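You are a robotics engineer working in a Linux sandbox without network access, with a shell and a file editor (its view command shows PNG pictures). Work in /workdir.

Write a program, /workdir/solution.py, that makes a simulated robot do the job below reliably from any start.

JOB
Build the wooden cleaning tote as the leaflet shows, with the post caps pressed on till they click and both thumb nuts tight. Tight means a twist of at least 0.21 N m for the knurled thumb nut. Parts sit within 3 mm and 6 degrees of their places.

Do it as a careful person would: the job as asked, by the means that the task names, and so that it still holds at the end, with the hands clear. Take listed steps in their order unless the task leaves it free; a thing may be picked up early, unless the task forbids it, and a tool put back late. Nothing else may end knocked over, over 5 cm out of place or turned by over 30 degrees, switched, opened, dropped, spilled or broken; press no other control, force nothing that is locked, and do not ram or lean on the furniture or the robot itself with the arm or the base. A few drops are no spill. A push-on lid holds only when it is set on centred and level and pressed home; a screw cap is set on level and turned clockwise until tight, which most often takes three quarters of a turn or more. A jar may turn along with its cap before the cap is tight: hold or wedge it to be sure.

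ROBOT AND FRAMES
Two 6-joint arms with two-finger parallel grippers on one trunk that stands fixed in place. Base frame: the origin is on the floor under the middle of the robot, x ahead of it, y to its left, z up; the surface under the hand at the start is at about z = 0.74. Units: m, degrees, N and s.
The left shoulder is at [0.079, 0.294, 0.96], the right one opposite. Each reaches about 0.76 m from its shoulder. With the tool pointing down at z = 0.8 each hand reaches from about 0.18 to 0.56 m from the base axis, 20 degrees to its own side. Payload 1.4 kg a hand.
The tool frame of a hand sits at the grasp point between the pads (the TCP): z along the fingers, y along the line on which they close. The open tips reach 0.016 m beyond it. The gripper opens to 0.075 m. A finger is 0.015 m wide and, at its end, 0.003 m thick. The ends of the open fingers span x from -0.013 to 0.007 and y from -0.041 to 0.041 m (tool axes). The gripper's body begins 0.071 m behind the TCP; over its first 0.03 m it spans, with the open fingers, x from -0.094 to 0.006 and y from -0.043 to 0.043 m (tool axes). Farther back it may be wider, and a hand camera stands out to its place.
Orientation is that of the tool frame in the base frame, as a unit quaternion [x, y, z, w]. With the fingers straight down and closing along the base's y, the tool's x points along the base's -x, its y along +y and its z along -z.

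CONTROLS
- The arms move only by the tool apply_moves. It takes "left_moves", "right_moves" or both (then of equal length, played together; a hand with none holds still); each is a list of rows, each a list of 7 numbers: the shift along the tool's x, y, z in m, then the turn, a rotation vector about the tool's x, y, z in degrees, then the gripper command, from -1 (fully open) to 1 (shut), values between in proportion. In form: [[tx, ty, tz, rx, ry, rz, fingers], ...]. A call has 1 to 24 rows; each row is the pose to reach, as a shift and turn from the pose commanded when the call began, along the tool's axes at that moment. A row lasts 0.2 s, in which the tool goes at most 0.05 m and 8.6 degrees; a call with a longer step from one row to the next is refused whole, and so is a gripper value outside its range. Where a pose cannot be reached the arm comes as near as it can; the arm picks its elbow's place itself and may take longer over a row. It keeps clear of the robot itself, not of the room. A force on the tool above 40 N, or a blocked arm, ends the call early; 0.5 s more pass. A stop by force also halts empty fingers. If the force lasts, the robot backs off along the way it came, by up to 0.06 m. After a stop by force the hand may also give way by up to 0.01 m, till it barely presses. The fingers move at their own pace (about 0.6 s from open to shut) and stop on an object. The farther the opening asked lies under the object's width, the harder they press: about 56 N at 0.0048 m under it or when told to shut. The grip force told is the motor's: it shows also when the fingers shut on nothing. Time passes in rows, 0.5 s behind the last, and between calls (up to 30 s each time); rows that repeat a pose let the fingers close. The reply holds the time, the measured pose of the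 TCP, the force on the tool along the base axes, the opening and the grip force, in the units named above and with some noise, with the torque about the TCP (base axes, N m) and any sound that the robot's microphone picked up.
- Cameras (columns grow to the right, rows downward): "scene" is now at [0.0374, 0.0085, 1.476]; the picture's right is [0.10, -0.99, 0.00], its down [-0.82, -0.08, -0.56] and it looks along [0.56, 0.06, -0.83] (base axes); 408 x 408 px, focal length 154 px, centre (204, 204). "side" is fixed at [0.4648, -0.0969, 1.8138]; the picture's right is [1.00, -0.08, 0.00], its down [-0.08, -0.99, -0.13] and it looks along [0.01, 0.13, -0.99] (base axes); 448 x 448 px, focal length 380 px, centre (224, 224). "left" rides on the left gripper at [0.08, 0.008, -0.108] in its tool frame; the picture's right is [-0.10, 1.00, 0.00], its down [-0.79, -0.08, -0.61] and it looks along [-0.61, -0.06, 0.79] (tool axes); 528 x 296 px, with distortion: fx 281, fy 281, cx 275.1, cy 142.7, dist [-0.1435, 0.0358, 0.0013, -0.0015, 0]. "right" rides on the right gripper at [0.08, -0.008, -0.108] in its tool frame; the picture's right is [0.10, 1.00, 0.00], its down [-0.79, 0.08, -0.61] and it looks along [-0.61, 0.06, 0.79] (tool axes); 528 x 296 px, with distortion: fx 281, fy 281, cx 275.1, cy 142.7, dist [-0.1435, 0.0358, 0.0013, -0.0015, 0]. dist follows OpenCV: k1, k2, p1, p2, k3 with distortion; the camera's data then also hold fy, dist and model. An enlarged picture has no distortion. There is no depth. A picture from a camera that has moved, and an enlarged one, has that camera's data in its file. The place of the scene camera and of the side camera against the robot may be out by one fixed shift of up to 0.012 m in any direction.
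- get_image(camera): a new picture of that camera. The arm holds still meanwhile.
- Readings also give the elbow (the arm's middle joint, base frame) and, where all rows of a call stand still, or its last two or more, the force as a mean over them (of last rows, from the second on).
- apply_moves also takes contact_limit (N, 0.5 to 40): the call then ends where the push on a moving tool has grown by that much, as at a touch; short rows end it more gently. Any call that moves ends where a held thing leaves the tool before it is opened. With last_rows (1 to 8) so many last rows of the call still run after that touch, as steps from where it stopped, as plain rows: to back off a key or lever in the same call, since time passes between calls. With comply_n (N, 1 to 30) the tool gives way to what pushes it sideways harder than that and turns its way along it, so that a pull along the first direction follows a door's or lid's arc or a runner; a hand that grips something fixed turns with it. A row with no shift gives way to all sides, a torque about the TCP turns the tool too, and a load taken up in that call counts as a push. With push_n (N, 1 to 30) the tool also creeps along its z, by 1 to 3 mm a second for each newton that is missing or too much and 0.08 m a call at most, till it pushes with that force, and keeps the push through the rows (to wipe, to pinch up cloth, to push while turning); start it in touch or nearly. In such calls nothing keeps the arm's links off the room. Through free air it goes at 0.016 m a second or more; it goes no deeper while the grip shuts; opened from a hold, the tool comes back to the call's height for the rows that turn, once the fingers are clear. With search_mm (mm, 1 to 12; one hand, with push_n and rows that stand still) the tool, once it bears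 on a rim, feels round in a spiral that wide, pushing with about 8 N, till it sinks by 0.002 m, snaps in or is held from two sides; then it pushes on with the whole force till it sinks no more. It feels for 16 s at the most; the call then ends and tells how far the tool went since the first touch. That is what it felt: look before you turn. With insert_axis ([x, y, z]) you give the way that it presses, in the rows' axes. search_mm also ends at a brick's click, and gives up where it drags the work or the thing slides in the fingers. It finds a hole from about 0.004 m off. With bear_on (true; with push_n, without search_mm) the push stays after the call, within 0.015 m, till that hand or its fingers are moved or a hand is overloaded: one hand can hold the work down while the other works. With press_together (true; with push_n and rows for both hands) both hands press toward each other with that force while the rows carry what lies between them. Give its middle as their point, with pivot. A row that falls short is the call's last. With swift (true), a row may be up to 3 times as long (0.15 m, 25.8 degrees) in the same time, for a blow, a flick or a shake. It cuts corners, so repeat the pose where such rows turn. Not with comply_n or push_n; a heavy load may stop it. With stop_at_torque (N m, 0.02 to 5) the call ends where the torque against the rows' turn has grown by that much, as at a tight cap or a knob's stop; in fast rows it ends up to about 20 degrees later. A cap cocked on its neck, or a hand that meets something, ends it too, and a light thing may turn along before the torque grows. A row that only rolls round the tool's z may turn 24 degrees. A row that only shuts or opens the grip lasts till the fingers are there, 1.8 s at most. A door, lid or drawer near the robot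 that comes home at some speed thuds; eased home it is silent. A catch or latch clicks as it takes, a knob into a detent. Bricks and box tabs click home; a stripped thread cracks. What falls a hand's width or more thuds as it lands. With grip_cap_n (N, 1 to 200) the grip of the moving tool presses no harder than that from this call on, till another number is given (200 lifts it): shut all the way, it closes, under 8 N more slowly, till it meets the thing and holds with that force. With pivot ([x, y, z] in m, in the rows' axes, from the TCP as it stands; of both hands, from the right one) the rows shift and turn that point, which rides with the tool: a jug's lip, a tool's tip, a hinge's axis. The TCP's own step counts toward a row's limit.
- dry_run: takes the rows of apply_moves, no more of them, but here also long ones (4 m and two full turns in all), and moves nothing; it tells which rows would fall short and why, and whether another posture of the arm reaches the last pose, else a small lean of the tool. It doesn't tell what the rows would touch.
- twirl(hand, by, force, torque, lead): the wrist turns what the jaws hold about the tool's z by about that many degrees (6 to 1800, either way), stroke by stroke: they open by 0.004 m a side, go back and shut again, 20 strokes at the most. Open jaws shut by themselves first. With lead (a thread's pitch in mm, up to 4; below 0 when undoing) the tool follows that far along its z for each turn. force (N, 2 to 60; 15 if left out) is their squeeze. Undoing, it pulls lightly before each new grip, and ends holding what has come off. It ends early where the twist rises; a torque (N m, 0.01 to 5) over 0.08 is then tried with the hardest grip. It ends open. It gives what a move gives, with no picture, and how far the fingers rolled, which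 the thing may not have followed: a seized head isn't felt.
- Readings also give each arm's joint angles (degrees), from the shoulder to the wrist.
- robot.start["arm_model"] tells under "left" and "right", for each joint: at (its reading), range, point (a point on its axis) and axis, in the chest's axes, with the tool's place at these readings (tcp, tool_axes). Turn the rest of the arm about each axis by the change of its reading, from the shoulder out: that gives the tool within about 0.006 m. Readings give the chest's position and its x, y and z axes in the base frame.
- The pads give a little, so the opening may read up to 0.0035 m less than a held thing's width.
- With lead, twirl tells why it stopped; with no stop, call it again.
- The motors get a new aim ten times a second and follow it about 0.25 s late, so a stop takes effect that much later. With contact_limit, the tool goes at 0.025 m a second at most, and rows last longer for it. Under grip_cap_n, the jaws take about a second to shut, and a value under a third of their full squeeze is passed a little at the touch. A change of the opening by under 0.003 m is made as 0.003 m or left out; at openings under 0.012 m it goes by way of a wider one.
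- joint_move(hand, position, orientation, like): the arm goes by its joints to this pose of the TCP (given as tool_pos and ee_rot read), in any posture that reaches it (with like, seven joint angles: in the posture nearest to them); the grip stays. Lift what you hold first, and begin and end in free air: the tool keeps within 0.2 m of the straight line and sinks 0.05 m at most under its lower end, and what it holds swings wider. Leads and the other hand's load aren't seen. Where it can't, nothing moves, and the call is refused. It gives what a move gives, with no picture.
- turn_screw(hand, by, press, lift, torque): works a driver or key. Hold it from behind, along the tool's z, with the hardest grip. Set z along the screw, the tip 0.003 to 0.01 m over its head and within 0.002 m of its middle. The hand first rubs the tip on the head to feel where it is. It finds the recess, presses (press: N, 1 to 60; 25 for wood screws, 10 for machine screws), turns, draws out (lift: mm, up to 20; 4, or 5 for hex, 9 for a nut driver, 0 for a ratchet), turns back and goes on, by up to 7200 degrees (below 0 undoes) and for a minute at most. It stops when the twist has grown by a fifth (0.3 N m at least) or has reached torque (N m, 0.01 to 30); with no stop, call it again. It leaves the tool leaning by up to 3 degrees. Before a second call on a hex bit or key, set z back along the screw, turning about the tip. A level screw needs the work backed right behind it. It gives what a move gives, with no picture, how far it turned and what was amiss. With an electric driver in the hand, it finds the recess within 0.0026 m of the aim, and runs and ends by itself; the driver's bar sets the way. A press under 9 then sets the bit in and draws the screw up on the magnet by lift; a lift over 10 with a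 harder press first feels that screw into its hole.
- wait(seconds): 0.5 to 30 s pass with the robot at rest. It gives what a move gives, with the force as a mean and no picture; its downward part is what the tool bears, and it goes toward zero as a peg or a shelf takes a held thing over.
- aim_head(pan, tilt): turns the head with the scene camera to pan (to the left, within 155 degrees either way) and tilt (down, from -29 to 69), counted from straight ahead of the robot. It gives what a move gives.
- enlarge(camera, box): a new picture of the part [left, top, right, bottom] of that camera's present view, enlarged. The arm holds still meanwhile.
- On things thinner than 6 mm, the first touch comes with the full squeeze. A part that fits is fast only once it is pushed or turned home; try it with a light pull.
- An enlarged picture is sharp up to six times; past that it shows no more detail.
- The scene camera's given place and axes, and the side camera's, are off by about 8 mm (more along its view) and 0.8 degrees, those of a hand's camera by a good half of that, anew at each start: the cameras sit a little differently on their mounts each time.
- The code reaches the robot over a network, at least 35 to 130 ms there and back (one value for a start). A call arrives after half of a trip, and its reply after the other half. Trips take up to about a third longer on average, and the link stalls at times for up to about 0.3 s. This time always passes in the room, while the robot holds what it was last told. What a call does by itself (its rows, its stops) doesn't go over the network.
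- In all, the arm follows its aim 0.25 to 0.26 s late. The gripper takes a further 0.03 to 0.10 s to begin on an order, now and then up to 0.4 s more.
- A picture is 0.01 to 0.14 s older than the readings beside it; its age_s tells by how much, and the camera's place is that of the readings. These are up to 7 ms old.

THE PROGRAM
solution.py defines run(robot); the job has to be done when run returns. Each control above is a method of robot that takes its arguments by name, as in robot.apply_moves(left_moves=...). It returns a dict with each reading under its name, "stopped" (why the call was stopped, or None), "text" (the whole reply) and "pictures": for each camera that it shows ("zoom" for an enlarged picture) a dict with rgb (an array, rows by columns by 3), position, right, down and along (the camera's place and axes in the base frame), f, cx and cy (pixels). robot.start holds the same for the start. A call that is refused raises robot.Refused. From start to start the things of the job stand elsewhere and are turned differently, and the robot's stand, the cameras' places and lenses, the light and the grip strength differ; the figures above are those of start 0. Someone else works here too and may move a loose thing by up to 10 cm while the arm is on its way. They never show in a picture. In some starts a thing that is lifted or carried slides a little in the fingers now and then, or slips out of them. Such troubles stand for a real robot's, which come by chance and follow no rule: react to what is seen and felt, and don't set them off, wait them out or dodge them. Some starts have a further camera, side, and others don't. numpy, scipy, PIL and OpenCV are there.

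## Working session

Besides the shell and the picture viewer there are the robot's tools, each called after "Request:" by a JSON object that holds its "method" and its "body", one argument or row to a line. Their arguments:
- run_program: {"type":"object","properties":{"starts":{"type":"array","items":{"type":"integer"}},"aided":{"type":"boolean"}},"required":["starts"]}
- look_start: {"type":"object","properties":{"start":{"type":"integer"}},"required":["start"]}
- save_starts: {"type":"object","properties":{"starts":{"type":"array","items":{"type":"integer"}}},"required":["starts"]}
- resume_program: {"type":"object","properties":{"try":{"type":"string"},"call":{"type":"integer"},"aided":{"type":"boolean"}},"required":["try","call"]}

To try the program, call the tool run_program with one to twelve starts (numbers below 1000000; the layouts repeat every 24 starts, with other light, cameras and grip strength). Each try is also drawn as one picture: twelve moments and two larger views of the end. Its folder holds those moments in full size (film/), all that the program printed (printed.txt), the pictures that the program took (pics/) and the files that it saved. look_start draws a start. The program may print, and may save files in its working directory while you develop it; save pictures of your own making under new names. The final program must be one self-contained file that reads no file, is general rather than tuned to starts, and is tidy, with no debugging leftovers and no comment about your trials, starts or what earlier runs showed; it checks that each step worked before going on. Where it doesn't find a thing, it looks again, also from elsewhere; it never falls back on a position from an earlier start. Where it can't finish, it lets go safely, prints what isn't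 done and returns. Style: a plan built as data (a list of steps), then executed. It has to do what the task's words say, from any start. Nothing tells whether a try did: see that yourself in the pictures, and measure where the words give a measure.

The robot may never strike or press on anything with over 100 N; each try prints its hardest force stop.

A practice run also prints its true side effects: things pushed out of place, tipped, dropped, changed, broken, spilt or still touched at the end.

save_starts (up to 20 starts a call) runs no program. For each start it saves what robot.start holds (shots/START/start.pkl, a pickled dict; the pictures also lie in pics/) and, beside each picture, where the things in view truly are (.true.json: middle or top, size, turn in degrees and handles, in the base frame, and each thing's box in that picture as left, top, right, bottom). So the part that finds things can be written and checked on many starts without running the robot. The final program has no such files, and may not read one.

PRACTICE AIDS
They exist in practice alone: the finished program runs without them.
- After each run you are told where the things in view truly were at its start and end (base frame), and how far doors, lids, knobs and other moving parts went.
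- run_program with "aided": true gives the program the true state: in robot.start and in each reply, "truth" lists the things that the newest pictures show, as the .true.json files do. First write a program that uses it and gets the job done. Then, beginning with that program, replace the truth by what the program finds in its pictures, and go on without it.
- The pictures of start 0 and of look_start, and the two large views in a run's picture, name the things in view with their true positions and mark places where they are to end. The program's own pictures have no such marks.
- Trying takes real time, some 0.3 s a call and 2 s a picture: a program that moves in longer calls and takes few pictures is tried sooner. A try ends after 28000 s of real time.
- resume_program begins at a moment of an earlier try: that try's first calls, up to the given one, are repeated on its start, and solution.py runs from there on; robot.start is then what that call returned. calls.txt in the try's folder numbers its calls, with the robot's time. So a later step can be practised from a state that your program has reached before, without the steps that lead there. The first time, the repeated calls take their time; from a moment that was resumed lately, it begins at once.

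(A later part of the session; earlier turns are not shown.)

```bash
cd /workdir && cat src/60_choose.py src/80_plan.py
```

```text
# ----------------------------------------------------------------- choices

def hold(tilt, pad, lowest):
    """The tool's pose on a part: a point (x, z) of the pads on the part's axis, the fingertips at a height."""
    T = pointing(np.zeros(3), 0, tilt * DEG) @ shift(-pad[0] * MM, 0, -pad[1] * MM)
    tips = apply(T, np.array([(7, 0, 16), (-4, 0, 15)]) * MM)
    return raised(T, lowest * MM - tips[:, 2].min())


def turns(count):
    return turn("z", np.arange(count) * 2 * np.pi / count)


def tilt_cost(holds):
    return (np.arccos(np.clip(-holds[:, 2, 2], -1, 1)) / (30 * DEG)) ** 2


class Handling:
    """How a kind of part is taken and put in.  Sizes are given in mm.

    The first `exact` holds serve for assembly, the rest for moving it about.  Entry is the height
    over its seat at which it meets its opening, release the greatest at which it may be let go.
    """

    def __init__(self, width, opening, lift, entry, release, symmetry, two_sided, holds, exact):
        self.width, self.opening, self.lift, self.entry, self.release = np.array(
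            [width, opening, lift, entry, release]) * MM
        self.turns = turns(symmetry)
        self.alike = np.concatenate([self.turns, self.turns @ turn("x", np.pi)]) if two_sided else self.turns
        self.holds, self.exact = np.array(holds), exact


TILTS = (0, 15, -15, 30, -28, 42)
# Tilts, and places along a panel from which the hand's camera still sees its lower corner.
PANEL_HOLDS = ((0, -8), (15, -16), (30, -25), (-15, 0), (-30, 0))
HANDLING = {
    "post": Handling(24, 46, 50, 87, 8, 4, True, [hold(t, (-3, 2), 12) for t in (0, 15, 30, -15)]
                     + [hold(t, (1, 9), 16) for t in (45, 60, -30, -45)], 4),
    "panel": Handling(4, 24, 85, 75, 52, 2, False,
                      [shift(x * MM) @ hold(t, (-3, 2), 13) for t, x in PANEL_HOLDS], 5),
    "cap": Handling(28, 50, 45, 7, 7, 24, False, [hold(t, (0, 9), -8) for t in TILTS], 2),
    "nut": Handling(28, 50, 45, 9.5, 8, 24, False, [hold(t, (0, 9), -3) for t in TILTS], 2),
    "bar": Handling(26, 48, 45, 25, 8, 2, True,
                    [shift(x) @ hold(t, (0, 9), -4.5) for x in (0, -0.04, 0.04, -0.06) for t in TILTS], 3),
}
PILLAR_OPENING, RAIL_OPENING = 0.04, 0.029
STROKE_STEP, SHORTEST_STROKE = 7.5 * DEG, 6
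# Turns of the tool about its pads, for parts that it cannot meet squarely; they turn along as the fingers shut.
SKEWS = np.array([shift(z=9 * MM) @ turn("x", a * DEG) @ turn("z", b * DEG) @ shift(z=-9 * MM)
                  for a in (0, -13, 13) for b in (0, -13, 13)])

# A place for a part in the frame of a fixture; ways_in are alternative lists of offsets that lead to above it.
Seat = namedtuple("Seat", "name kind colour T ways_in fixture", defaults=([[np.eye(4)]], "base"))
# A way to carry a part: its grasp (the tool in the part's frame) and the hold that this amounts to.
Carry = namedtuple("Carry", "cost arm thing grasp hold")
# A way to move a fixture: its grasp, the poses that it passes, and the loose parts in its way.
Haul = namedtuple("Haul", "cost arm grasp path blockers")


def outline(shape, T):
    """Points round the area that a shape covers, seen from above; T may be a stack of poses."""
    (x0, y0, _), (x1, y1, _) = shape.bounds()
    corners = np.array([(x0, y0, 0), (x1, y0, 0), (x1, y1, 0), (x0, y1, 0)])
    return apply(T, np.linspace(corners, np.roll(corners, -1, 0), 8, endpoint=False).reshape(-1, 3))[..., :2]


class Ground:
    """A map of the distance to the nearest of some convex areas, and to the table's edge if that is given."""

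    CORNER, CELL = np.array([0.0, -0.8]), 2 * MM

    def __init__(self, areas, table_edges=None):
        free = np.ones((800, 450), np.uint8)
        if table_edges is not None:
            places = np.stack(np.meshgrid(np.arange(450), np.arange(800)), -1) * self.CELL + self.CORNER
            free[(places @ table_edges[:, :2].T + table_edges[:, 2]).max(-1) > 0.02] = 0
        for points in areas:
            cv2.fillConvexPoly(free, cv2.convexHull(self.cells(points.reshape(-1, 2))), 0)
        self.distances = cv2.distanceTransform(free, cv2.DIST_L2, 5) * self.CELL

    def cells(self, points):
        return np.round((points - self.CORNER) / self.CELL).astype(np.int32)

    def clearance(self, points):
        """The least distance over the last but one axis of the points."""
        cells = np.clip(self.cells(points), 0, (449, 799))
        return self.distances[cells[..., 1], cells[..., 0]].min(-1)


def grid(xs, ys, yaws):
    """Poses on the table, by place and heading."""
    x, y = np.meshgrid(xs, ys)
    return shift(x.reshape(-1, 1), y.reshape(-1, 1)) @ turn("z", np.asarray(yaws))


class Planner:
    """Chooses arms, grasps and places by the effort that they take; with some whim, the choice of grasps varies."""

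    def __init__(self, world, arms):
        self.world, self.arms = world, arms
        self.reserved = []
        self.whim = 0

    def loose(self, kind=None, colour=None):
        """The known parts that are still to be put in."""
        return [t for t in self.world.things if t.kind in HANDLING and t.known() and t.parent is not self.world.base
                and kind in (None, t.kind) and colour in (None, t.colour)]

    def picks(self, arm, thing, skews=SKEWS[:1]):
        """For each hold the least effort of taking a part, and the grasp for that."""
        way, where = HANDLING[thing.kind], thing.world()
        T = where @ way.alike[:, None] @ way.holds[:, None, None] @ skews
        square = np.broadcast_to((np.abs(T[..., :1, 2, 1]) < 0.12) & (T[..., :1, 2, 2] < -0.4), T.shape[:3])
        tips = apply(T, np.vstack(finger_points(FINGER_BACK[1:2], way.opening)) * MM)[..., 2].min(-1)
        T = raised(T, np.maximum(self.world.table.world()[2, 3] + 2.2 * MM - tips, 0))
        cost = np.full(square.shape, np.inf)
        cost[square] = arm.space(way.opening, [thing]).effort(T[square], np.array([0, 0.2, 0.5, 1]) * way.lift)
        cost = (cost + 12 * norm(skews[:, :3, :3] - np.eye(3)).sum(1)).reshape(len(T), -1)
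        best = T.reshape(len(T), -1, 4, 4)[np.arange(len(T)), cost.argmin(1)]
        extra = tilt_cost(way.holds) + 15 * np.abs(way.holds[:, 0, 3]) + self.whim * RANDOM.random(len(T))
        return cost.min(1) + extra, inverse(where) @ best

    def placings(self, arm, seat, holds, part=None):
        """For each hold the least effort of putting a part in its seat, and the turn in the seat for that."""
        way = HANDLING[seat.kind]
        T = self.world.all(seat.fixture)[0].world() @ seat.T @ way.turns[None] @ holds[:, None]
        space = Space(self.world, arm.tool, way.width + 0.016, but=[part])
        cost = space.effort(T, np.linspace(way.release, way.entry + 0.025, 4), 0.012)
        cost += np.minimum(space.effort(T, [8 * MM], 0.012), 1)
        return cost.min(1), way.turns[cost.argmin(1)]

    def seat_costs(self, arm, seat):
        way = HANDLING[seat.kind]
        return np.r_[self.placings(arm, seat, way.holds[:way.exact])[0], np.full(len(way.holds) - way.exact, np.inf)]

    def carry(self, seat, parts):
        """The easiest way to bring one of some parts straight to a seat."""
        found = [Carry(np.inf, None, None, None, None)]
        for arm in self.arms:
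            placing = self.seat_costs(arm, seat)
            for thing in parts if np.isfinite(placing).any() else ():
                picking, grasps = self.picks(arm, thing)
                k = np.argmin(picking + placing)
                found.append(Carry(picking[k] + placing[k], arm, thing, grasps[k], HANDLING[seat.kind].holds[k]))
        return min(found, key=lambda carry: carry.cost)

    def spots(self, thing):
        """Free poses on the table for a part, by place and by twelve headings, and a cost for their lack of room."""
        others = [footprint(t) for t in self.world.things if t.known() and t is not thing and t.kind != "stand"
                  and not isinstance(t.parent, Tool)]
        ground = Ground(others + self.reserved, self.world.table_edges)
        T = grid(np.arange(0.27, 0.59, 0.02), np.arange(-0.56, 0.57, 0.025), np.arange(12) * 30 * DEG)
        room = ground.clearance(outline(thing.shape, T))
        cost = np.where(room > 0.022, 2 * np.maximum(1 - room / 0.06, 0) ** 2, np.inf)
        some = np.isfinite(cost).any(1)
        return self.world.table.world() @ T[some] @ KINDS[thing.kind].rests[0].T, cost[some]

    def ferry(self, thing, seat=None, held=None):
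        """A way to set a part upright on a free spot from which it can go to a seat, and that spot."""
        way = HANDLING[thing.kind]
        spots, spot_costs = self.spots(thing)
        onward, options = np.full(spot_costs.shape, np.inf), []
        for arm in self.arms:
            space = arm.space(way.opening, [thing])
            reach = np.array([space.reach(spots @ T, (0, way.lift)) for T in way.holds])
            later = self.seat_costs(arm, seat) if seat else np.where(np.arange(len(reach)) < way.exact, 0, np.inf)
            onward = np.minimum(onward, (reach + (later + tilt_cost(way.holds))[:, None, None]).min(0))
            if held is None:
                options += [(Carry(cost, arm, thing, grasp, T), costs) for cost, grasp, T, costs
                            in zip(*self.picks(arm, thing, SKEWS), way.holds, reach) if np.isfinite(cost)]
            elif held is arm:
                T = inverse(thing.T)
                options.append((Carry(0, arm, thing, T, T), space.reach(spots @ T, (0, way.lift))))
        step = max(1, 12 // len(way.turns))
        onward = np.minimum(np.min([np.roll(onward, k, 1) for k in range(0, 12, step)], 0), 8)
        spot_costs = spot_costs + onward + 2 * norm(spots[..., :2, 3] - thing.world()[:2, 3])
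        best = (np.inf, None, None)
        for carry, costs in sorted(options, key=lambda option: option[0].cost)[:8]:
            near = np.unravel_index(np.argsort(costs + spot_costs, None)[:60], costs.shape)
            space = Space(self.world, carry.arm.tool, way.opening, but=[thing])
            costs = carry.cost + spot_costs[near] + space.effort(spots[near] @ carry.hold, (0, way.lift / 2, way.lift))
            if costs.min() < best[0]:
                best = costs.min(), carry, spots[near][costs.argmin()]
        if best[1] is None:
            raise Trouble(f"no arm can move a {thing.kind} to a free spot")
        return best[1]._replace(cost=best[0]), best[2]

    def haul(self, fixture, goal, grasps, opening, handle=None):
        """The easiest way to move the base or the rack along the table to a goal."""
        world, start = self.world, fixture.world()
        path = np.array([between(start, goal, share) for share in np.linspace(0, 1, 9)])
        fixed = [t for t in world.things if t.known() and t.kind in ("base", "rack", "leaflet") and t is not fixture]
        swept = outline(fixture.shape, path)
        room = Ground([footprint(t) for t in fixed]).clearance(swept)
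        if room.min() < min(0.02, room[0] - 3 * MM, room[-1] - 3 * MM) or room[1:].min() <= 0:
            return Haul(np.inf, None, None, path, [])
        lane = Ground([swept[k:k + 2] for k in range(8)])
        blockers = [t for t in self.loose() if t.parent is world.table and lane.clearance(footprint(t)) < 0.018]
        found = []
        for arm in self.arms:
            space = arm.space(opening, [handle])
            cost = np.max([space.reach(T @ grasps, (0, 0.04)) for T in path[::2]], 0) + tilt_cost(grasps)
            easy = np.argsort(cost)[:12]
            cost = cost[easy] + space.effort(start @ grasps[easy], (0, 0.02, 0.04, 0.06), 0.01)
            found.append(Haul(cost.min() / 2 + 1.5 * len(blockers), arm, grasps[easy[cost.argmin()]], path, blockers))
        return min(found, key=lambda haul: haul.cost)

    def best_haul(self, fixture, goals, costs, *how):
        """Tries the goals from the cheapest on, while a better sum may still come."""
        best = Haul(np.inf, None, None, None, [])
        for k in np.argsort(costs)[:150]:
            if costs[k] >= best.cost:
                break
            haul = self.haul(fixture, goals[k], *how)
            if haul.cost + costs[k] < best.cost:
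                best = haul._replace(cost=haul.cost + costs[k])
        if best.arm is None:
            raise Trouble(f"there is no way to move the {fixture.kind}")
        return best

    def reach_costs(self, arm, kind, poses, heights):
        """The least strain of holding a part at each of some poses, in any hold that serves for assembly."""
        way, space = HANDLING[kind], arm.space()
        holds = way.holds[:way.exact]
        return np.min([space.reach(poses[:, None] @ way.turns[::1 + len(way.turns) // 20] @ T, heights).min(1) + cost
                       for T, cost in zip(holds, tilt_cost(holds))], 0)

    def work_costs(self, poses, seats):
        """How hard it is to fill the seats with the base at each of some poses."""
        total = np.zeros(len(poses))
        for seat in reversed(seats):
            ok, way, costs = np.isfinite(total), HANDLING[seat.kind], []
            parts = np.array([t.world() for t in self.loose(seat.kind)]).reshape(-1, 4, 4)
            for arm in self.arms:
                away = np.isinf(self.reach_costs(arm, seat.kind, parts, (0,))).mean() if len(parts) else 0
                fetching = (np.inf if away > 0.8 else 0) if seat.kind == "panel" else away
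                costs.append(fetching + self.reach_costs(arm, seat.kind, poses[ok] @ seat.T, (0, way.entry + 0.03)))
            total[ok] += np.min(costs, 0)
        return total

    def base_haul(self, seats):
        """How to bring the base to where the arms can work on it; None if it stands well."""
        world, start = self.world, self.world.base.world()
        goals = world.table.world() @ grid(np.arange(0.32, 0.5, 0.015), np.arange(-0.22, 0.23, 0.02),
                                           heading(start) + np.arange(-90, 91, 15) * DEG).reshape(-1, 4, 4)
        fixed = [footprint(t) for t in world.things if t.known() and t.kind in ("rack", "leaflet")]
        room = Ground(fixed + self.reserved[:1], world.table_edges).clearance(outline(world.base.shape, goals))
        goals, room = goals[room > 0.022], room[room > 0.022]
        costs = self.work_costs(goals, seats) + 3 * np.maximum(1 - room / 0.05, 0) ** 2
        costs += 3 * norm(goals[:, :2, 3] - start[:2, 3]) + 0.5 * np.abs(wrap(heading(goals) - heading(start)))
        grasps = np.concatenate([shift(x * MM, y * MM) @ turns(12) @ hold(tilt, (-3, 2), 124)
                                 for x, y in MIDDLES for tilt in (0, 15, 30)])
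        haul = self.best_haul(world.base, goals, costs, grasps, PILLAR_OPENING)
        return haul if haul.cost + 1 < self.work_costs(start[None], seats)[0] else None

    def rack_haul(self):
        """How to draw the rack near by one of its panels; None if all of them are within reach."""
        rack, way = self.world.rack, HANDLING["panel"]
        panels, start = self.world.children(rack), rack.world()
        moves = grid(np.arange(-0.2, 0.01, 0.0125), np.arange(-0.08, 0.081, 0.02), np.arange(-10, 11, 10) * DEG)
        goals = (shift(*start[:3, 3]) @ moves @ pose(rot=start[:3, :3])).reshape(-1, 4, 4)
        goals = np.concatenate([start[None], goals])
        costs = np.min([np.max([self.reach_costs(arm, "panel", goals @ panel.seat, (0, way.lift + 0.01))
                                for panel in panels], 0) for arm in self.arms], 0)
        if costs[0] < 2:
            return None, None
        room = Ground([], self.world.table_edges).clearance(np.minimum(outline(rack.shape, goals), (0.58, 1)))
        costs = np.where(room > 0.015, costs + 12 * norm(goals[:, :2, 3] - start[:2, 3]), np.inf)
        costs += 3 * np.abs(wrap(heading(goals) - heading(start)))
        handle = min(panels, key=lambda panel: panel.world()[0, 3])
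        grasps = (handle.T @ way.turns[:, None] @ way.holds).reshape(-1, 4, 4)
        return self.best_haul(rack, goals, costs, grasps, way.opening, handle), handle

    def rack_return(self, home):
        """How to push the empty rack back to where it stood, by a pair of its rails."""
        steps = np.arange(-2, 3) * 0.0125
        moves = grid(steps, steps, np.arange(-8, 9, 8) * DEG).reshape(-1, 4, 4)
        costs = 100 * norm(moves[:, :2, 3]) + 3 * np.abs(heading(moves))
        goals = shift(*home[:3, 3]) @ moves @ pose(rot=home[:3, :3])
        grasps = np.concatenate([shift(0, y * MM) @ turns(2) @ hold(tilt, (0, 9), 15)
                                 for y in RACK_SLOTS for tilt in TILTS[:5]])
        return self.best_haul(self.world.rack, goals, costs, grasps, RAIL_OPENING)

    def stroke(self, arm, seat, hold):
        """The longest run of clockwise turns about a nut's seat that an arm can make with a hold."""
        base, way, offsets = self.world.base, HANDLING["nut"], turns(round(2 * np.pi / STROKE_STEP))[::-1]
        T = base.world() @ seat.T @ offsets @ hold
        space = Space(self.world, arm.tool, way.opening, but=[base, arm.load(), *self.world.children(base)])
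        easy, open_above = space.effort(T, (0, way.entry)) < 1.5, space.effort(T, [way.entry + 0.025]) < 3
        spans = [np.roll(easy, -k).argmin() * open_above[k] for k in range(len(T))]
        return np.roll(offsets, -np.argmax(spans), 0)[:max(spans)]

    def views(self, arm, point):
        """Tool poses from which the hand's camera sees a point, with their effort."""
        T = np.concatenate([pointing(point, np.arange(24) * 15 * DEG, tilt * DEG)
                            @ shift(distance * np.sin(angle) - 0.08, 0, 0.108 - distance * np.cos(angle))
                            for tilt in (-20, 0, 15, 30) for distance in (0.27, 0.34) for angle in (0.35, 0.55)])
        cost = arm.space(FULL_GAP).effort(T, wanted=0.06) + 20 * np.maximum(TABLE_Z + 0.16 - T[:, 2, 3], 0)
        eyes = (T @ arm.mount)[:, :3, 3]
        cost[[STAND.hides(point[None], eye, 0.01)[0] for eye in eyes]] = np.inf
        return T[cost < 2.5], cost[cost < 2.5]


# -------------------------------------------------------------------- plan

def place(x, y, z, yaw=0):
    return shift(x * MM, y * MM, z * MM) @ turn("z", yaw * DEG)


BETWEEN_PILLARS = [[place(0, y, 0, yaw), place(0, 0, 0, yaw)] for y in (-45, 45) for yaw in (-25, 25)]
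BESIDE_STUDS = [[place(0, y, 0)] for y in (-45, 45)]
POSTS = [Seat(f"corner post {k + 1}", "post", None, place(x, y, 50)) for k, (x, y) in enumerate(CORNERS)]
DIVIDER = Seat("yellow divider", "panel", "yellow", place(0, 0, 52, 90), BETWEEN_PILLARS)
SIDE_PANELS = [Seat(f"white side panel {k + 1}", "panel", "white", place(x / 2, y, 52), [[place(x / 8, 0, 0)]])
               for k, (x, y) in enumerate(CORNERS)]
END_PANELS = [Seat(f"blue end panel {k + 1}", "panel", "blue", place(x, 0, 52, 90)) for k, x in enumerate((110, -110))]
CAPS = [Seat(f"post cap {k + 1}", "cap", None, place(x, y, 101)) for k, (x, y) in enumerate(CORNERS)]
BAR = Seat("handle bar", "bar", None, place(0, 0, 172, 90), BESIDE_STUDS)
NUTS = [Seat(f"thumb nut {k + 1}", "nut", None, place(x, y, 188)) for k, (x, y) in enumerate(MIDDLES)]
SEATS = [*POSTS, DIVIDER, *SIDE_PANELS, *END_PANELS, *CAPS, BAR, *NUTS]

Step = namedtuple("Step", "name skill arguments")
PLAN = [
    Step("survey the table", Job.survey, ()),
    Step("calibrate the arms", Job.calibrate, ()),
    Step("look for hidden parts", Job.look_around, ()),
    Step("draw the rack within reach", Job.draw_rack_near, ()),
    Step("set the base within reach", Job.bring_base, (SEATS,)),
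    *[Step("put in the " + seat.name, Job.install, (seat,)) for seat in SEATS if seat.kind != "nut"],
    *[Step("screw on the " + seat.name, Job.tighten, (seat,)) for seat in NUTS],
    Step("put the rack back", Job.put_rack_back, ()),
    Step("take the hands clear", Job.use, (None,)),
]
ATTEMPTS = 12


def attempt(job, step, attempts):
    """Tries a step until it has worked, recovering from each trouble."""
    for count in range(attempts):
        try:
            job.planner.whim = 0.4 * max(0, count - 2)
            if count:
                job.recover()
            step.skill(job, *step.arguments)
            return True
        except (Trouble, job.robot.Refused) as trouble:
            print(f"{step.name}: {trouble}")
    return False


def run(robot, plan=PLAN):
    job = Job(robot)
    for index, step in enumerate(plan):
        if not attempt(job, step, ATTEMPTS):
            attempt(job, Step("let go", Job.give_up, ()), 2)
            print("Not done:", "; ".join(step.name for step in plan[index:]))
            return
    print("The tote is built.")
```

```bash
cd /workdir && cat src/70_job.py
```

```text
# ------------------------------------------------------------------ skills

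PAD = np.array([[0, 0, 8 * MM]])
HOVER = 0.045
SLOTS = [Seat("slot", "panel", None, T, fixture="rack") for T in RACK_SEATS]
SEATED = spread((0.6, 0.6, 4), (0.7, 0.7, 2))
IN_SLOT = spread((10, 1, 0.5), (3, 0.5, 1.5))
LOOK_AROUND = [(x, y) for y in (0.09, 0.27, 0.45) for x in (0.25, 0.48)]


class Job:
    """The skills that the steps of the plan call for."""

    def __init__(self, robot):
        self.robot, self.world = robot, World()
        self.arms = [Arm(robot, self.world, side) for side in SIDES]
        self.planner = Planner(self.world, self.arms)
        self.rack_home, self.tries = None, 0

    def use(self, arm):
        """Parks every arm but one."""
        for other in self.arms:
            if other is not arm:
                other.park()

    def holder(self):
        return next((arm for arm in self.arms if arm.load()), None)

    # -- looking

    def survey(self):
        """Checks what is known and looks for what is not, with the head's camera."""
        world, lens = self.world, self.robot.start["pictures"]["scene"]
        self.use(None)
        if world.head is None:
            self.robot.aim_head(pan=0, tilt=61)
        boxes = [np.add((u, v, u, v), (-0.235, -0.235, 0.235, 0.235)) * lens["f"] + lens["cx"]
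                 for v in (-0.17, 0.15) for u in (-0.6, -0.2, 0.2, 0.6)]
        data = stitch([self.robot.enlarge(camera="scene", box=[round(v) for v in box])["pictures"]["zoom"]
                       for box in boxes])
        world.head = world.head or Camera(world.belief, world.floor, camera_pose(data), spread((6, 6, 9), 0.6))
        picture = Picture(data, world.head)
        if world.table_edges is None:
            world.map_table(picture)
        for thing in world.children(world.table):
            world.track(picture, thing)
        world.find_lost(picture)
        for panel in world.children(world.rack) if world.rack.known() else ():
            world.observe(picture, panel)
        if not world.base.known():
            raise Trouble("the base is not to be seen")

    def calibrate(self):
        """Each hand's camera looks at its fingers, and at the base from postures that differ widely."""
        base = self.world.base
        for arm in self.arms:
            self.use(arm)
            views, costs = self.planner.views(arm, base.world()[:3, 3] + 0.04 * UP)
            postures, apart = backward(arm.side, views), np.full(len(views), 1.5)
            for k in range(5):
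                best = np.argmax(apart - 0.3 * costs)
                apart = np.minimum(apart, norm(postures - postures[best]))
                arm.travel(views[best])
                if k == 0:
                    arm.find_fingers()
                if not self.world.track(arm.look(), base) and not base.known():
                    raise Trouble("the base is not where it was")

    def look_around(self):
        """Searches the table with the hands' cameras while anything is missing."""
        for arm, (x, y) in itertools.product(sorted(self.arms, key=lambda arm: arm.parked), LOOK_AROUND):
            if not self.world.missing():
                return
            views, costs = self.planner.views(arm, np.array([x, y * SIDES[arm.side], TABLE_Z]))
            if len(views):
                self.use(arm)
                arm.travel(views[np.argmin(costs + RANDOM.random(len(costs)))])
                lost = self.world.missing()
                self.world.find_lost(arm.look())
                for thing in lost:
                    if thing.known() and not any(self.world.track(arm.look(), thing)
                                                 for _ in self.side_views(arm, thing) if thing.known()):
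                        thing.parent = None

    def inspect(self, arm, thing):
        """Makes sure of a thing under the hand, and of its neighbours."""
        world, place = self.world, thing.world()[:3, 3]
        picture = arm.look()
        root = thing if thing.parent is world.table else thing.parent
        near = [t for t in world.children(world.table) if t.kind != "leaflet" and t is not root
                and norm(t.world()[:3, 3] - place) < 0.1 + t.shape.ball()[1]]
        if False in [world.track(picture, t) for t in [root] + near]:
            raise Trouble("something has been moved")
        if thing.kind in HANDLING:
            picture = arm.look(place, thing.shape.ball()[1] + 0.02)
            if not world.observe(picture, thing, slacks=[IN_SLOT] if root is world.rack else []):
                raise Trouble(f"the {thing.kind} cannot be made out")

    def check_load(self, arm, picture=None):
        """Measures how the part sits in the fingers."""
        part = arm.load()
        if not arm.holds(HANDLING[part.kind].width):
            raise Trouble(f"the {part.kind} is not in the fingers")
        picture = picture or arm.look(part.world()[:3, 3], part.shape.ball()[1] + 0.01)
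        axes = adjoint(inverse(part.T))
        creep, slide, knock = [axes @ spread((across, 0.1, along), (deg / 10, deg, deg / 10)) @ axes.T
                               for across, along, deg in ((0.3, 0.3, 0.3), (0.8, 5, 2), (6, 7, 12))]
        slide += spread((0, 0, 3), 0)
        part.loosen(creep)
        tiers = [[slide], [knock]] if part.kind == "panel" else [[slide, knock]]
        if all(self.world.observe(picture, part, slacks=slacks) is False for slacks in tiers):
            raise Trouble(f"the {part.kind} cannot be made out in the fingers")

    def side_views(self, arm, part):
        """Takes the hand's camera to places that see a part from its side, the nearest first."""
        views, costs = self.planner.views(arm, part.world()[:3, 3])
        eyes = apply(inverse(part.world()), (views @ arm.mount)[:, :3, 3])
        costs += norm(backward(arm.side, views) - arm.tool.q) - 8 * np.minimum(np.abs(eyes[:, 1]) / norm(eyes), 0.55)
        for _ in range(min(3, len(views))):
            best = costs.argmin()
            costs += 3 * (norm(eyes - eyes[best]) < 0.15)
            arm.travel(views[best])
            yield

    def check_seat(self, arm, part, above=0.0):
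        """Makes sure that a part sits in its seat; if not, it counts as loose or as lost."""
        world, expected, found = self.world, part.T, False
        for _ in itertools.chain([] if part.kind == "panel" else [None], self.side_views(arm, part)):
            picture = arm.look(part.world()[:3, 3], part.shape.ball()[1] + 0.05)
            slacks = [spread((1, 1, HANDLING[part.kind].release / MM / 2), 2)]
            if world.observe(picture, part.parent, True) and world.observe(picture, part, slacks=slacks):
                off = part.T[:3, 3] - part.seat[:3, 3]
                if norm(off[:2]) < 3 * MM and -2.5 * MM < off[2] < above + 2.5 * MM:
                    return
                found = off[2] > 0
                if not found:
                    part.attach(part.parent, expected, SEATED)
        part.attach(world.table if found else None, inverse(world.table.world()) @ part.world(), spread(1.5, 2))
        raise Trouble(f"the {part.kind} is not in its seat")

    # -- taking and setting down

    def seize(self, arm, thing, grasp, opening):
        """Goes to a thing, looks at it and shuts the fingers on it."""
        self.use(arm)
        arm.opening = opening
        planned = thing.world() @ grasp
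        arm.travel(raised(planned, HOVER))
        self.inspect(arm, thing)
        T = thing.world() @ grasp
        if norm(T[:3, 3] - planned[:3, 3]) > 0.012 or norm(to_twist(inverse(T) @ planned)[3:]) > 10 * DEG:
            raise Trouble(f"the {thing.kind} stands otherwise than was thought")
        arm.settle(raised(T, HOVER - 5 * MM), PAD, 2.5 * MM, 6 * MM)
        arm.glide(raised(T, 1.5 * MM), GENTLE)
        if not arm.settle(T, PAD, 1.2 * MM, 1.2 * MM, 5) and norm(arm.miss(T, PAD)).max() > 5 * MM:
            raise Trouble(f"the fingers do not get to the {thing.kind}")
        arm.grip(0)

    def take(self, carry):
        arm, part, way = carry.arm, carry.thing, HANDLING[carry.thing.kind]
        self.seize(arm, part, carry.grasp, way.opening)
        off = to_twist(inverse(arm.tool.world()) @ part.world() @ carry.grasp) * (1, 0, 1, 0, 1, 0)
        axes = adjoint(carry.hold)
        part.attach(arm.tool, from_twist(off) @ inverse(carry.hold), axes @ spread((1.5, 0.3, 1.5), (0.7, 2, 0.7)) @ axes.T)
        self.tries = 0
        self.check_load(arm)
        arm.rise(max(way.lift, way.entry) + 5 * MM)
        self.check_load(arm)

    def let_go(self, arm, opening):
        arm.grip(opening)
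        arm.rise(HOVER + 5 * MM)

    def put_down(self, arm, spot):
        """Stands the held part on a free spot of the table."""
        part = arm.load()
        way = HANDLING[part.kind]
        arm.travel(raised(spot, way.lift) @ inverse(part.T))
        self.check_load(arm)
        T, foot = spot @ inverse(part.T), apply(part.T, part.shape.bounds()[0][None] * UP)
        arm.glide(raised(T, 8 * MM))
        arm.settle(raised(T, 6 * MM), np.vstack([PAD, foot]), 2 * MM, 3 * MM, 3)
        arm.follow([raised(arm.command, -arm.miss(T, foot)[0, 2] - 4 * MM)], GENTLE)
        self.world.set_down(part, part.world(), KINDS[part.kind].rests[0], 2, 3)
        self.let_go(arm, way.opening)
        if not self.world.track(arm.look(spot[:3, 3], part.shape.ball()[1] + 0.025), part):
            raise Trouble(f"the {part.kind} did not stay where it was set down")

    def empty_hand(self, seat=None):
        """A held panel goes back into the rack, any other part onto the table."""
        arm = self.holder()
        if arm and arm.load().kind == "panel":
            taken = [panel.seat for panel in self.world.children(self.world.rack)]
            slots = [slot for slot in SLOTS if not any(T is slot.T for T in taken)]
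            holds = inverse(arm.load().T)[None]
            Shelving(self, arm, min(slots, key=lambda slot: self.planner.placings(arm, slot, holds)[0][0])).run()
        elif arm:
            self.use(arm)
            self.put_down(arm, self.planner.ferry(arm.load(), seat, arm)[1])

    def move_aside(self, part, seat=None):
        carry, spot = self.planner.ferry(part, seat)
        self.take(carry)
        self.put_down(carry.arm, spot)

    def haul(self, fixture, haul, opening, handle=None):
        """Clears the way for the base or the rack and moves it."""
        arm = haul.arm
        self.planner.reserved.append(outline(fixture.shape, haul.path))
        try:
            self.empty_hand()
            for part in haul.blockers:
                self.move_aside(part)
        finally:
            self.planner.reserved.pop()
        self.seize(arm, handle or fixture, inverse(handle.T) @ haul.grasp if handle else haul.grasp, opening)
        self.drag(arm, fixture, haul.path[1:])
        self.let_go(arm, opening)
        self.world.set_down(fixture, fixture.world(), fixture.rest, 3, 2)
        if not self.world.track(arm.look(), fixture):
            fixture.parent = None
            raise Trouble(f"the {fixture.kind} is not where it was set down")

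    def drag(self, arm, fixture, path):
        """Leads a gripped fixture through some poses, watching it: it trails the hand and may turn in the fingers."""
        world, start = self.world, arm.tool.world()
        lead = raised(start, 4 * MM if fixture is world.base else 0)
        arm.settle(lead, PAD, 4 * MM, 1.5 * MM, 5)
        attitude, sag, level = inverse(planar(start)) @ start, arm.command @ inverse(arm.aim(lead)), lead[2, 3]
        for goal in path:
            for _ in range(4):
                grasp = inverse(planar(fixture.world())) @ planar(arm.tool.world())
                lead = raised(planar(goal) @ inverse(planar(fixture.world())) @ lead, level - arm.tool.world()[2, 3])
                if np.isinf(arm.space().reach(lead)) or norm(lead[:3, 3] - arm.tool.world()[:3, 3]) > 0.09:
                    raise Trouble(f"the {fixture.kind} has to be gripped anew")
                arm.follow([sag @ arm.aim(lead)], STEADY)
                world.set_down(fixture, planar(arm.tool.world()) @ inverse(grasp), fixture.rest, 4, 3)
                fixture.loosen(spread(1.5, 1))
                if world.track(arm.look(), fixture) is False:
                    raise Trouble(f"the {fixture.kind} does not come along")
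                if norm(outline(fixture.shape, fixture.world()) - outline(fixture.shape, goal)).max() < 0.015:
                    break
            else:
                raise Trouble(f"the {fixture.kind} sticks")
        arm.glide(planar(arm.tool.world()) @ attitude, GENTLE)

    def draw_rack_near(self):
        if not self.world.rack.known():
            raise Trouble("the rack is not to be seen")
        if self.rack_home is None:
            self.rack_home = self.world.rack.world()
            self.planner.reserved = [footprint(self.world.rack)]
        haul, handle = self.planner.rack_haul()
        if haul:
            self.haul(self.world.rack, haul, HANDLING["panel"].opening, handle)

    def put_rack_back(self):
        def astray():
            off = inverse(self.rack_home) @ self.world.rack.world()
            return norm(off[:2, 3]) > 0.036 or abs(wrap(heading(off), np.pi)) > 15 * DEG

        if astray():
            self.haul(self.world.rack, self.planner.rack_return(self.rack_home), RAIL_OPENING)
        if astray():
            raise Trouble("the rack is not back in its place")

    def bring_base(self, seats):
        filled = [part.seat for part in self.world.children(self.world.base)]
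        haul = self.planner.base_haul([seat for seat in seats if not any(T is seat.T for T in filled)])
        if haul:
            self.haul(self.world.base, haul, PILLAR_OPENING)

    # -- putting in

    def fetch(self, seat):
        """Takes a part for a seat, by way of a free spot if no arm can bring one straight there."""
        def choice():
            parts = sorted(self.planner.loose(seat.kind, seat.colour), key=lambda t: norm(t.world()[:3, 3] - place))
            if not parts:
                raise Trouble(f"no {seat.name} is to be seen")
            stuck = norm(parts[0].world()[:2, 3] - place[:2]) < 0.01
            return self.planner.carry(seat, parts[:1] if stuck else parts), parts[0]

        if all(np.isinf(self.planner.seat_costs(arm, seat)).all() for arm in self.arms):
            self.bring_base(SEATS)
        place = (self.world.base.world() @ seat.T)[:3, 3]
        carry, nearest = choice()
        if seat.kind != "panel" and carry.cost > 3.5 + self.planner.whim:
            self.move_aside(nearest, seat)
            carry = choice()[0]
        if np.isinf(carry.cost):
            raise Trouble(f"no {seat.kind} can be brought to its place")
        self.take(carry)

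    def install(self, seat):
        """Puts a part in; one that has twice not gone in is set down and gripped anew."""
        arm = self.holder()
        if arm and (self.tries >= 2 or np.isinf(self.planner.placings(arm, seat, inverse(arm.load().T)[None])[0][0])):
            self.empty_hand(seat)
        if not self.holder():
            self.fetch(seat)
        self.tries += 1
        INSERTIONS.get(seat.kind, Insertion)(self, self.holder(), seat).run()

    def tighten(self, seat):
        if not any(part.seat is seat.T for part in self.world.children(self.world.base)):
            self.install(seat)
        Tightening(self, seat).run()

    # -- after trouble

    def back_off(self):
        """Lifts the hands clear; a part that is well in the fingers stays there."""
        for arm in self.arms:
            if not arm.parked:
                part = arm.load()
                if part and not arm.holds(HANDLING[part.kind].width):
                    part.parent = None
                if arm.opening == 0 and not arm.load():
                    arm.grip(arm.gap() + 0.016)
                arm.rise(max(0.04, TABLE_Z + 0.19 - arm.tool.world()[2, 3]))

    def recover(self):
        """Backs off and finds again whatever has gone missing."""
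        self.back_off()
        if self.world.missing():
            self.survey()
            self.look_around()

    def give_up(self):
        self.back_off()
        self.empty_hand()
        self.use(None)
```

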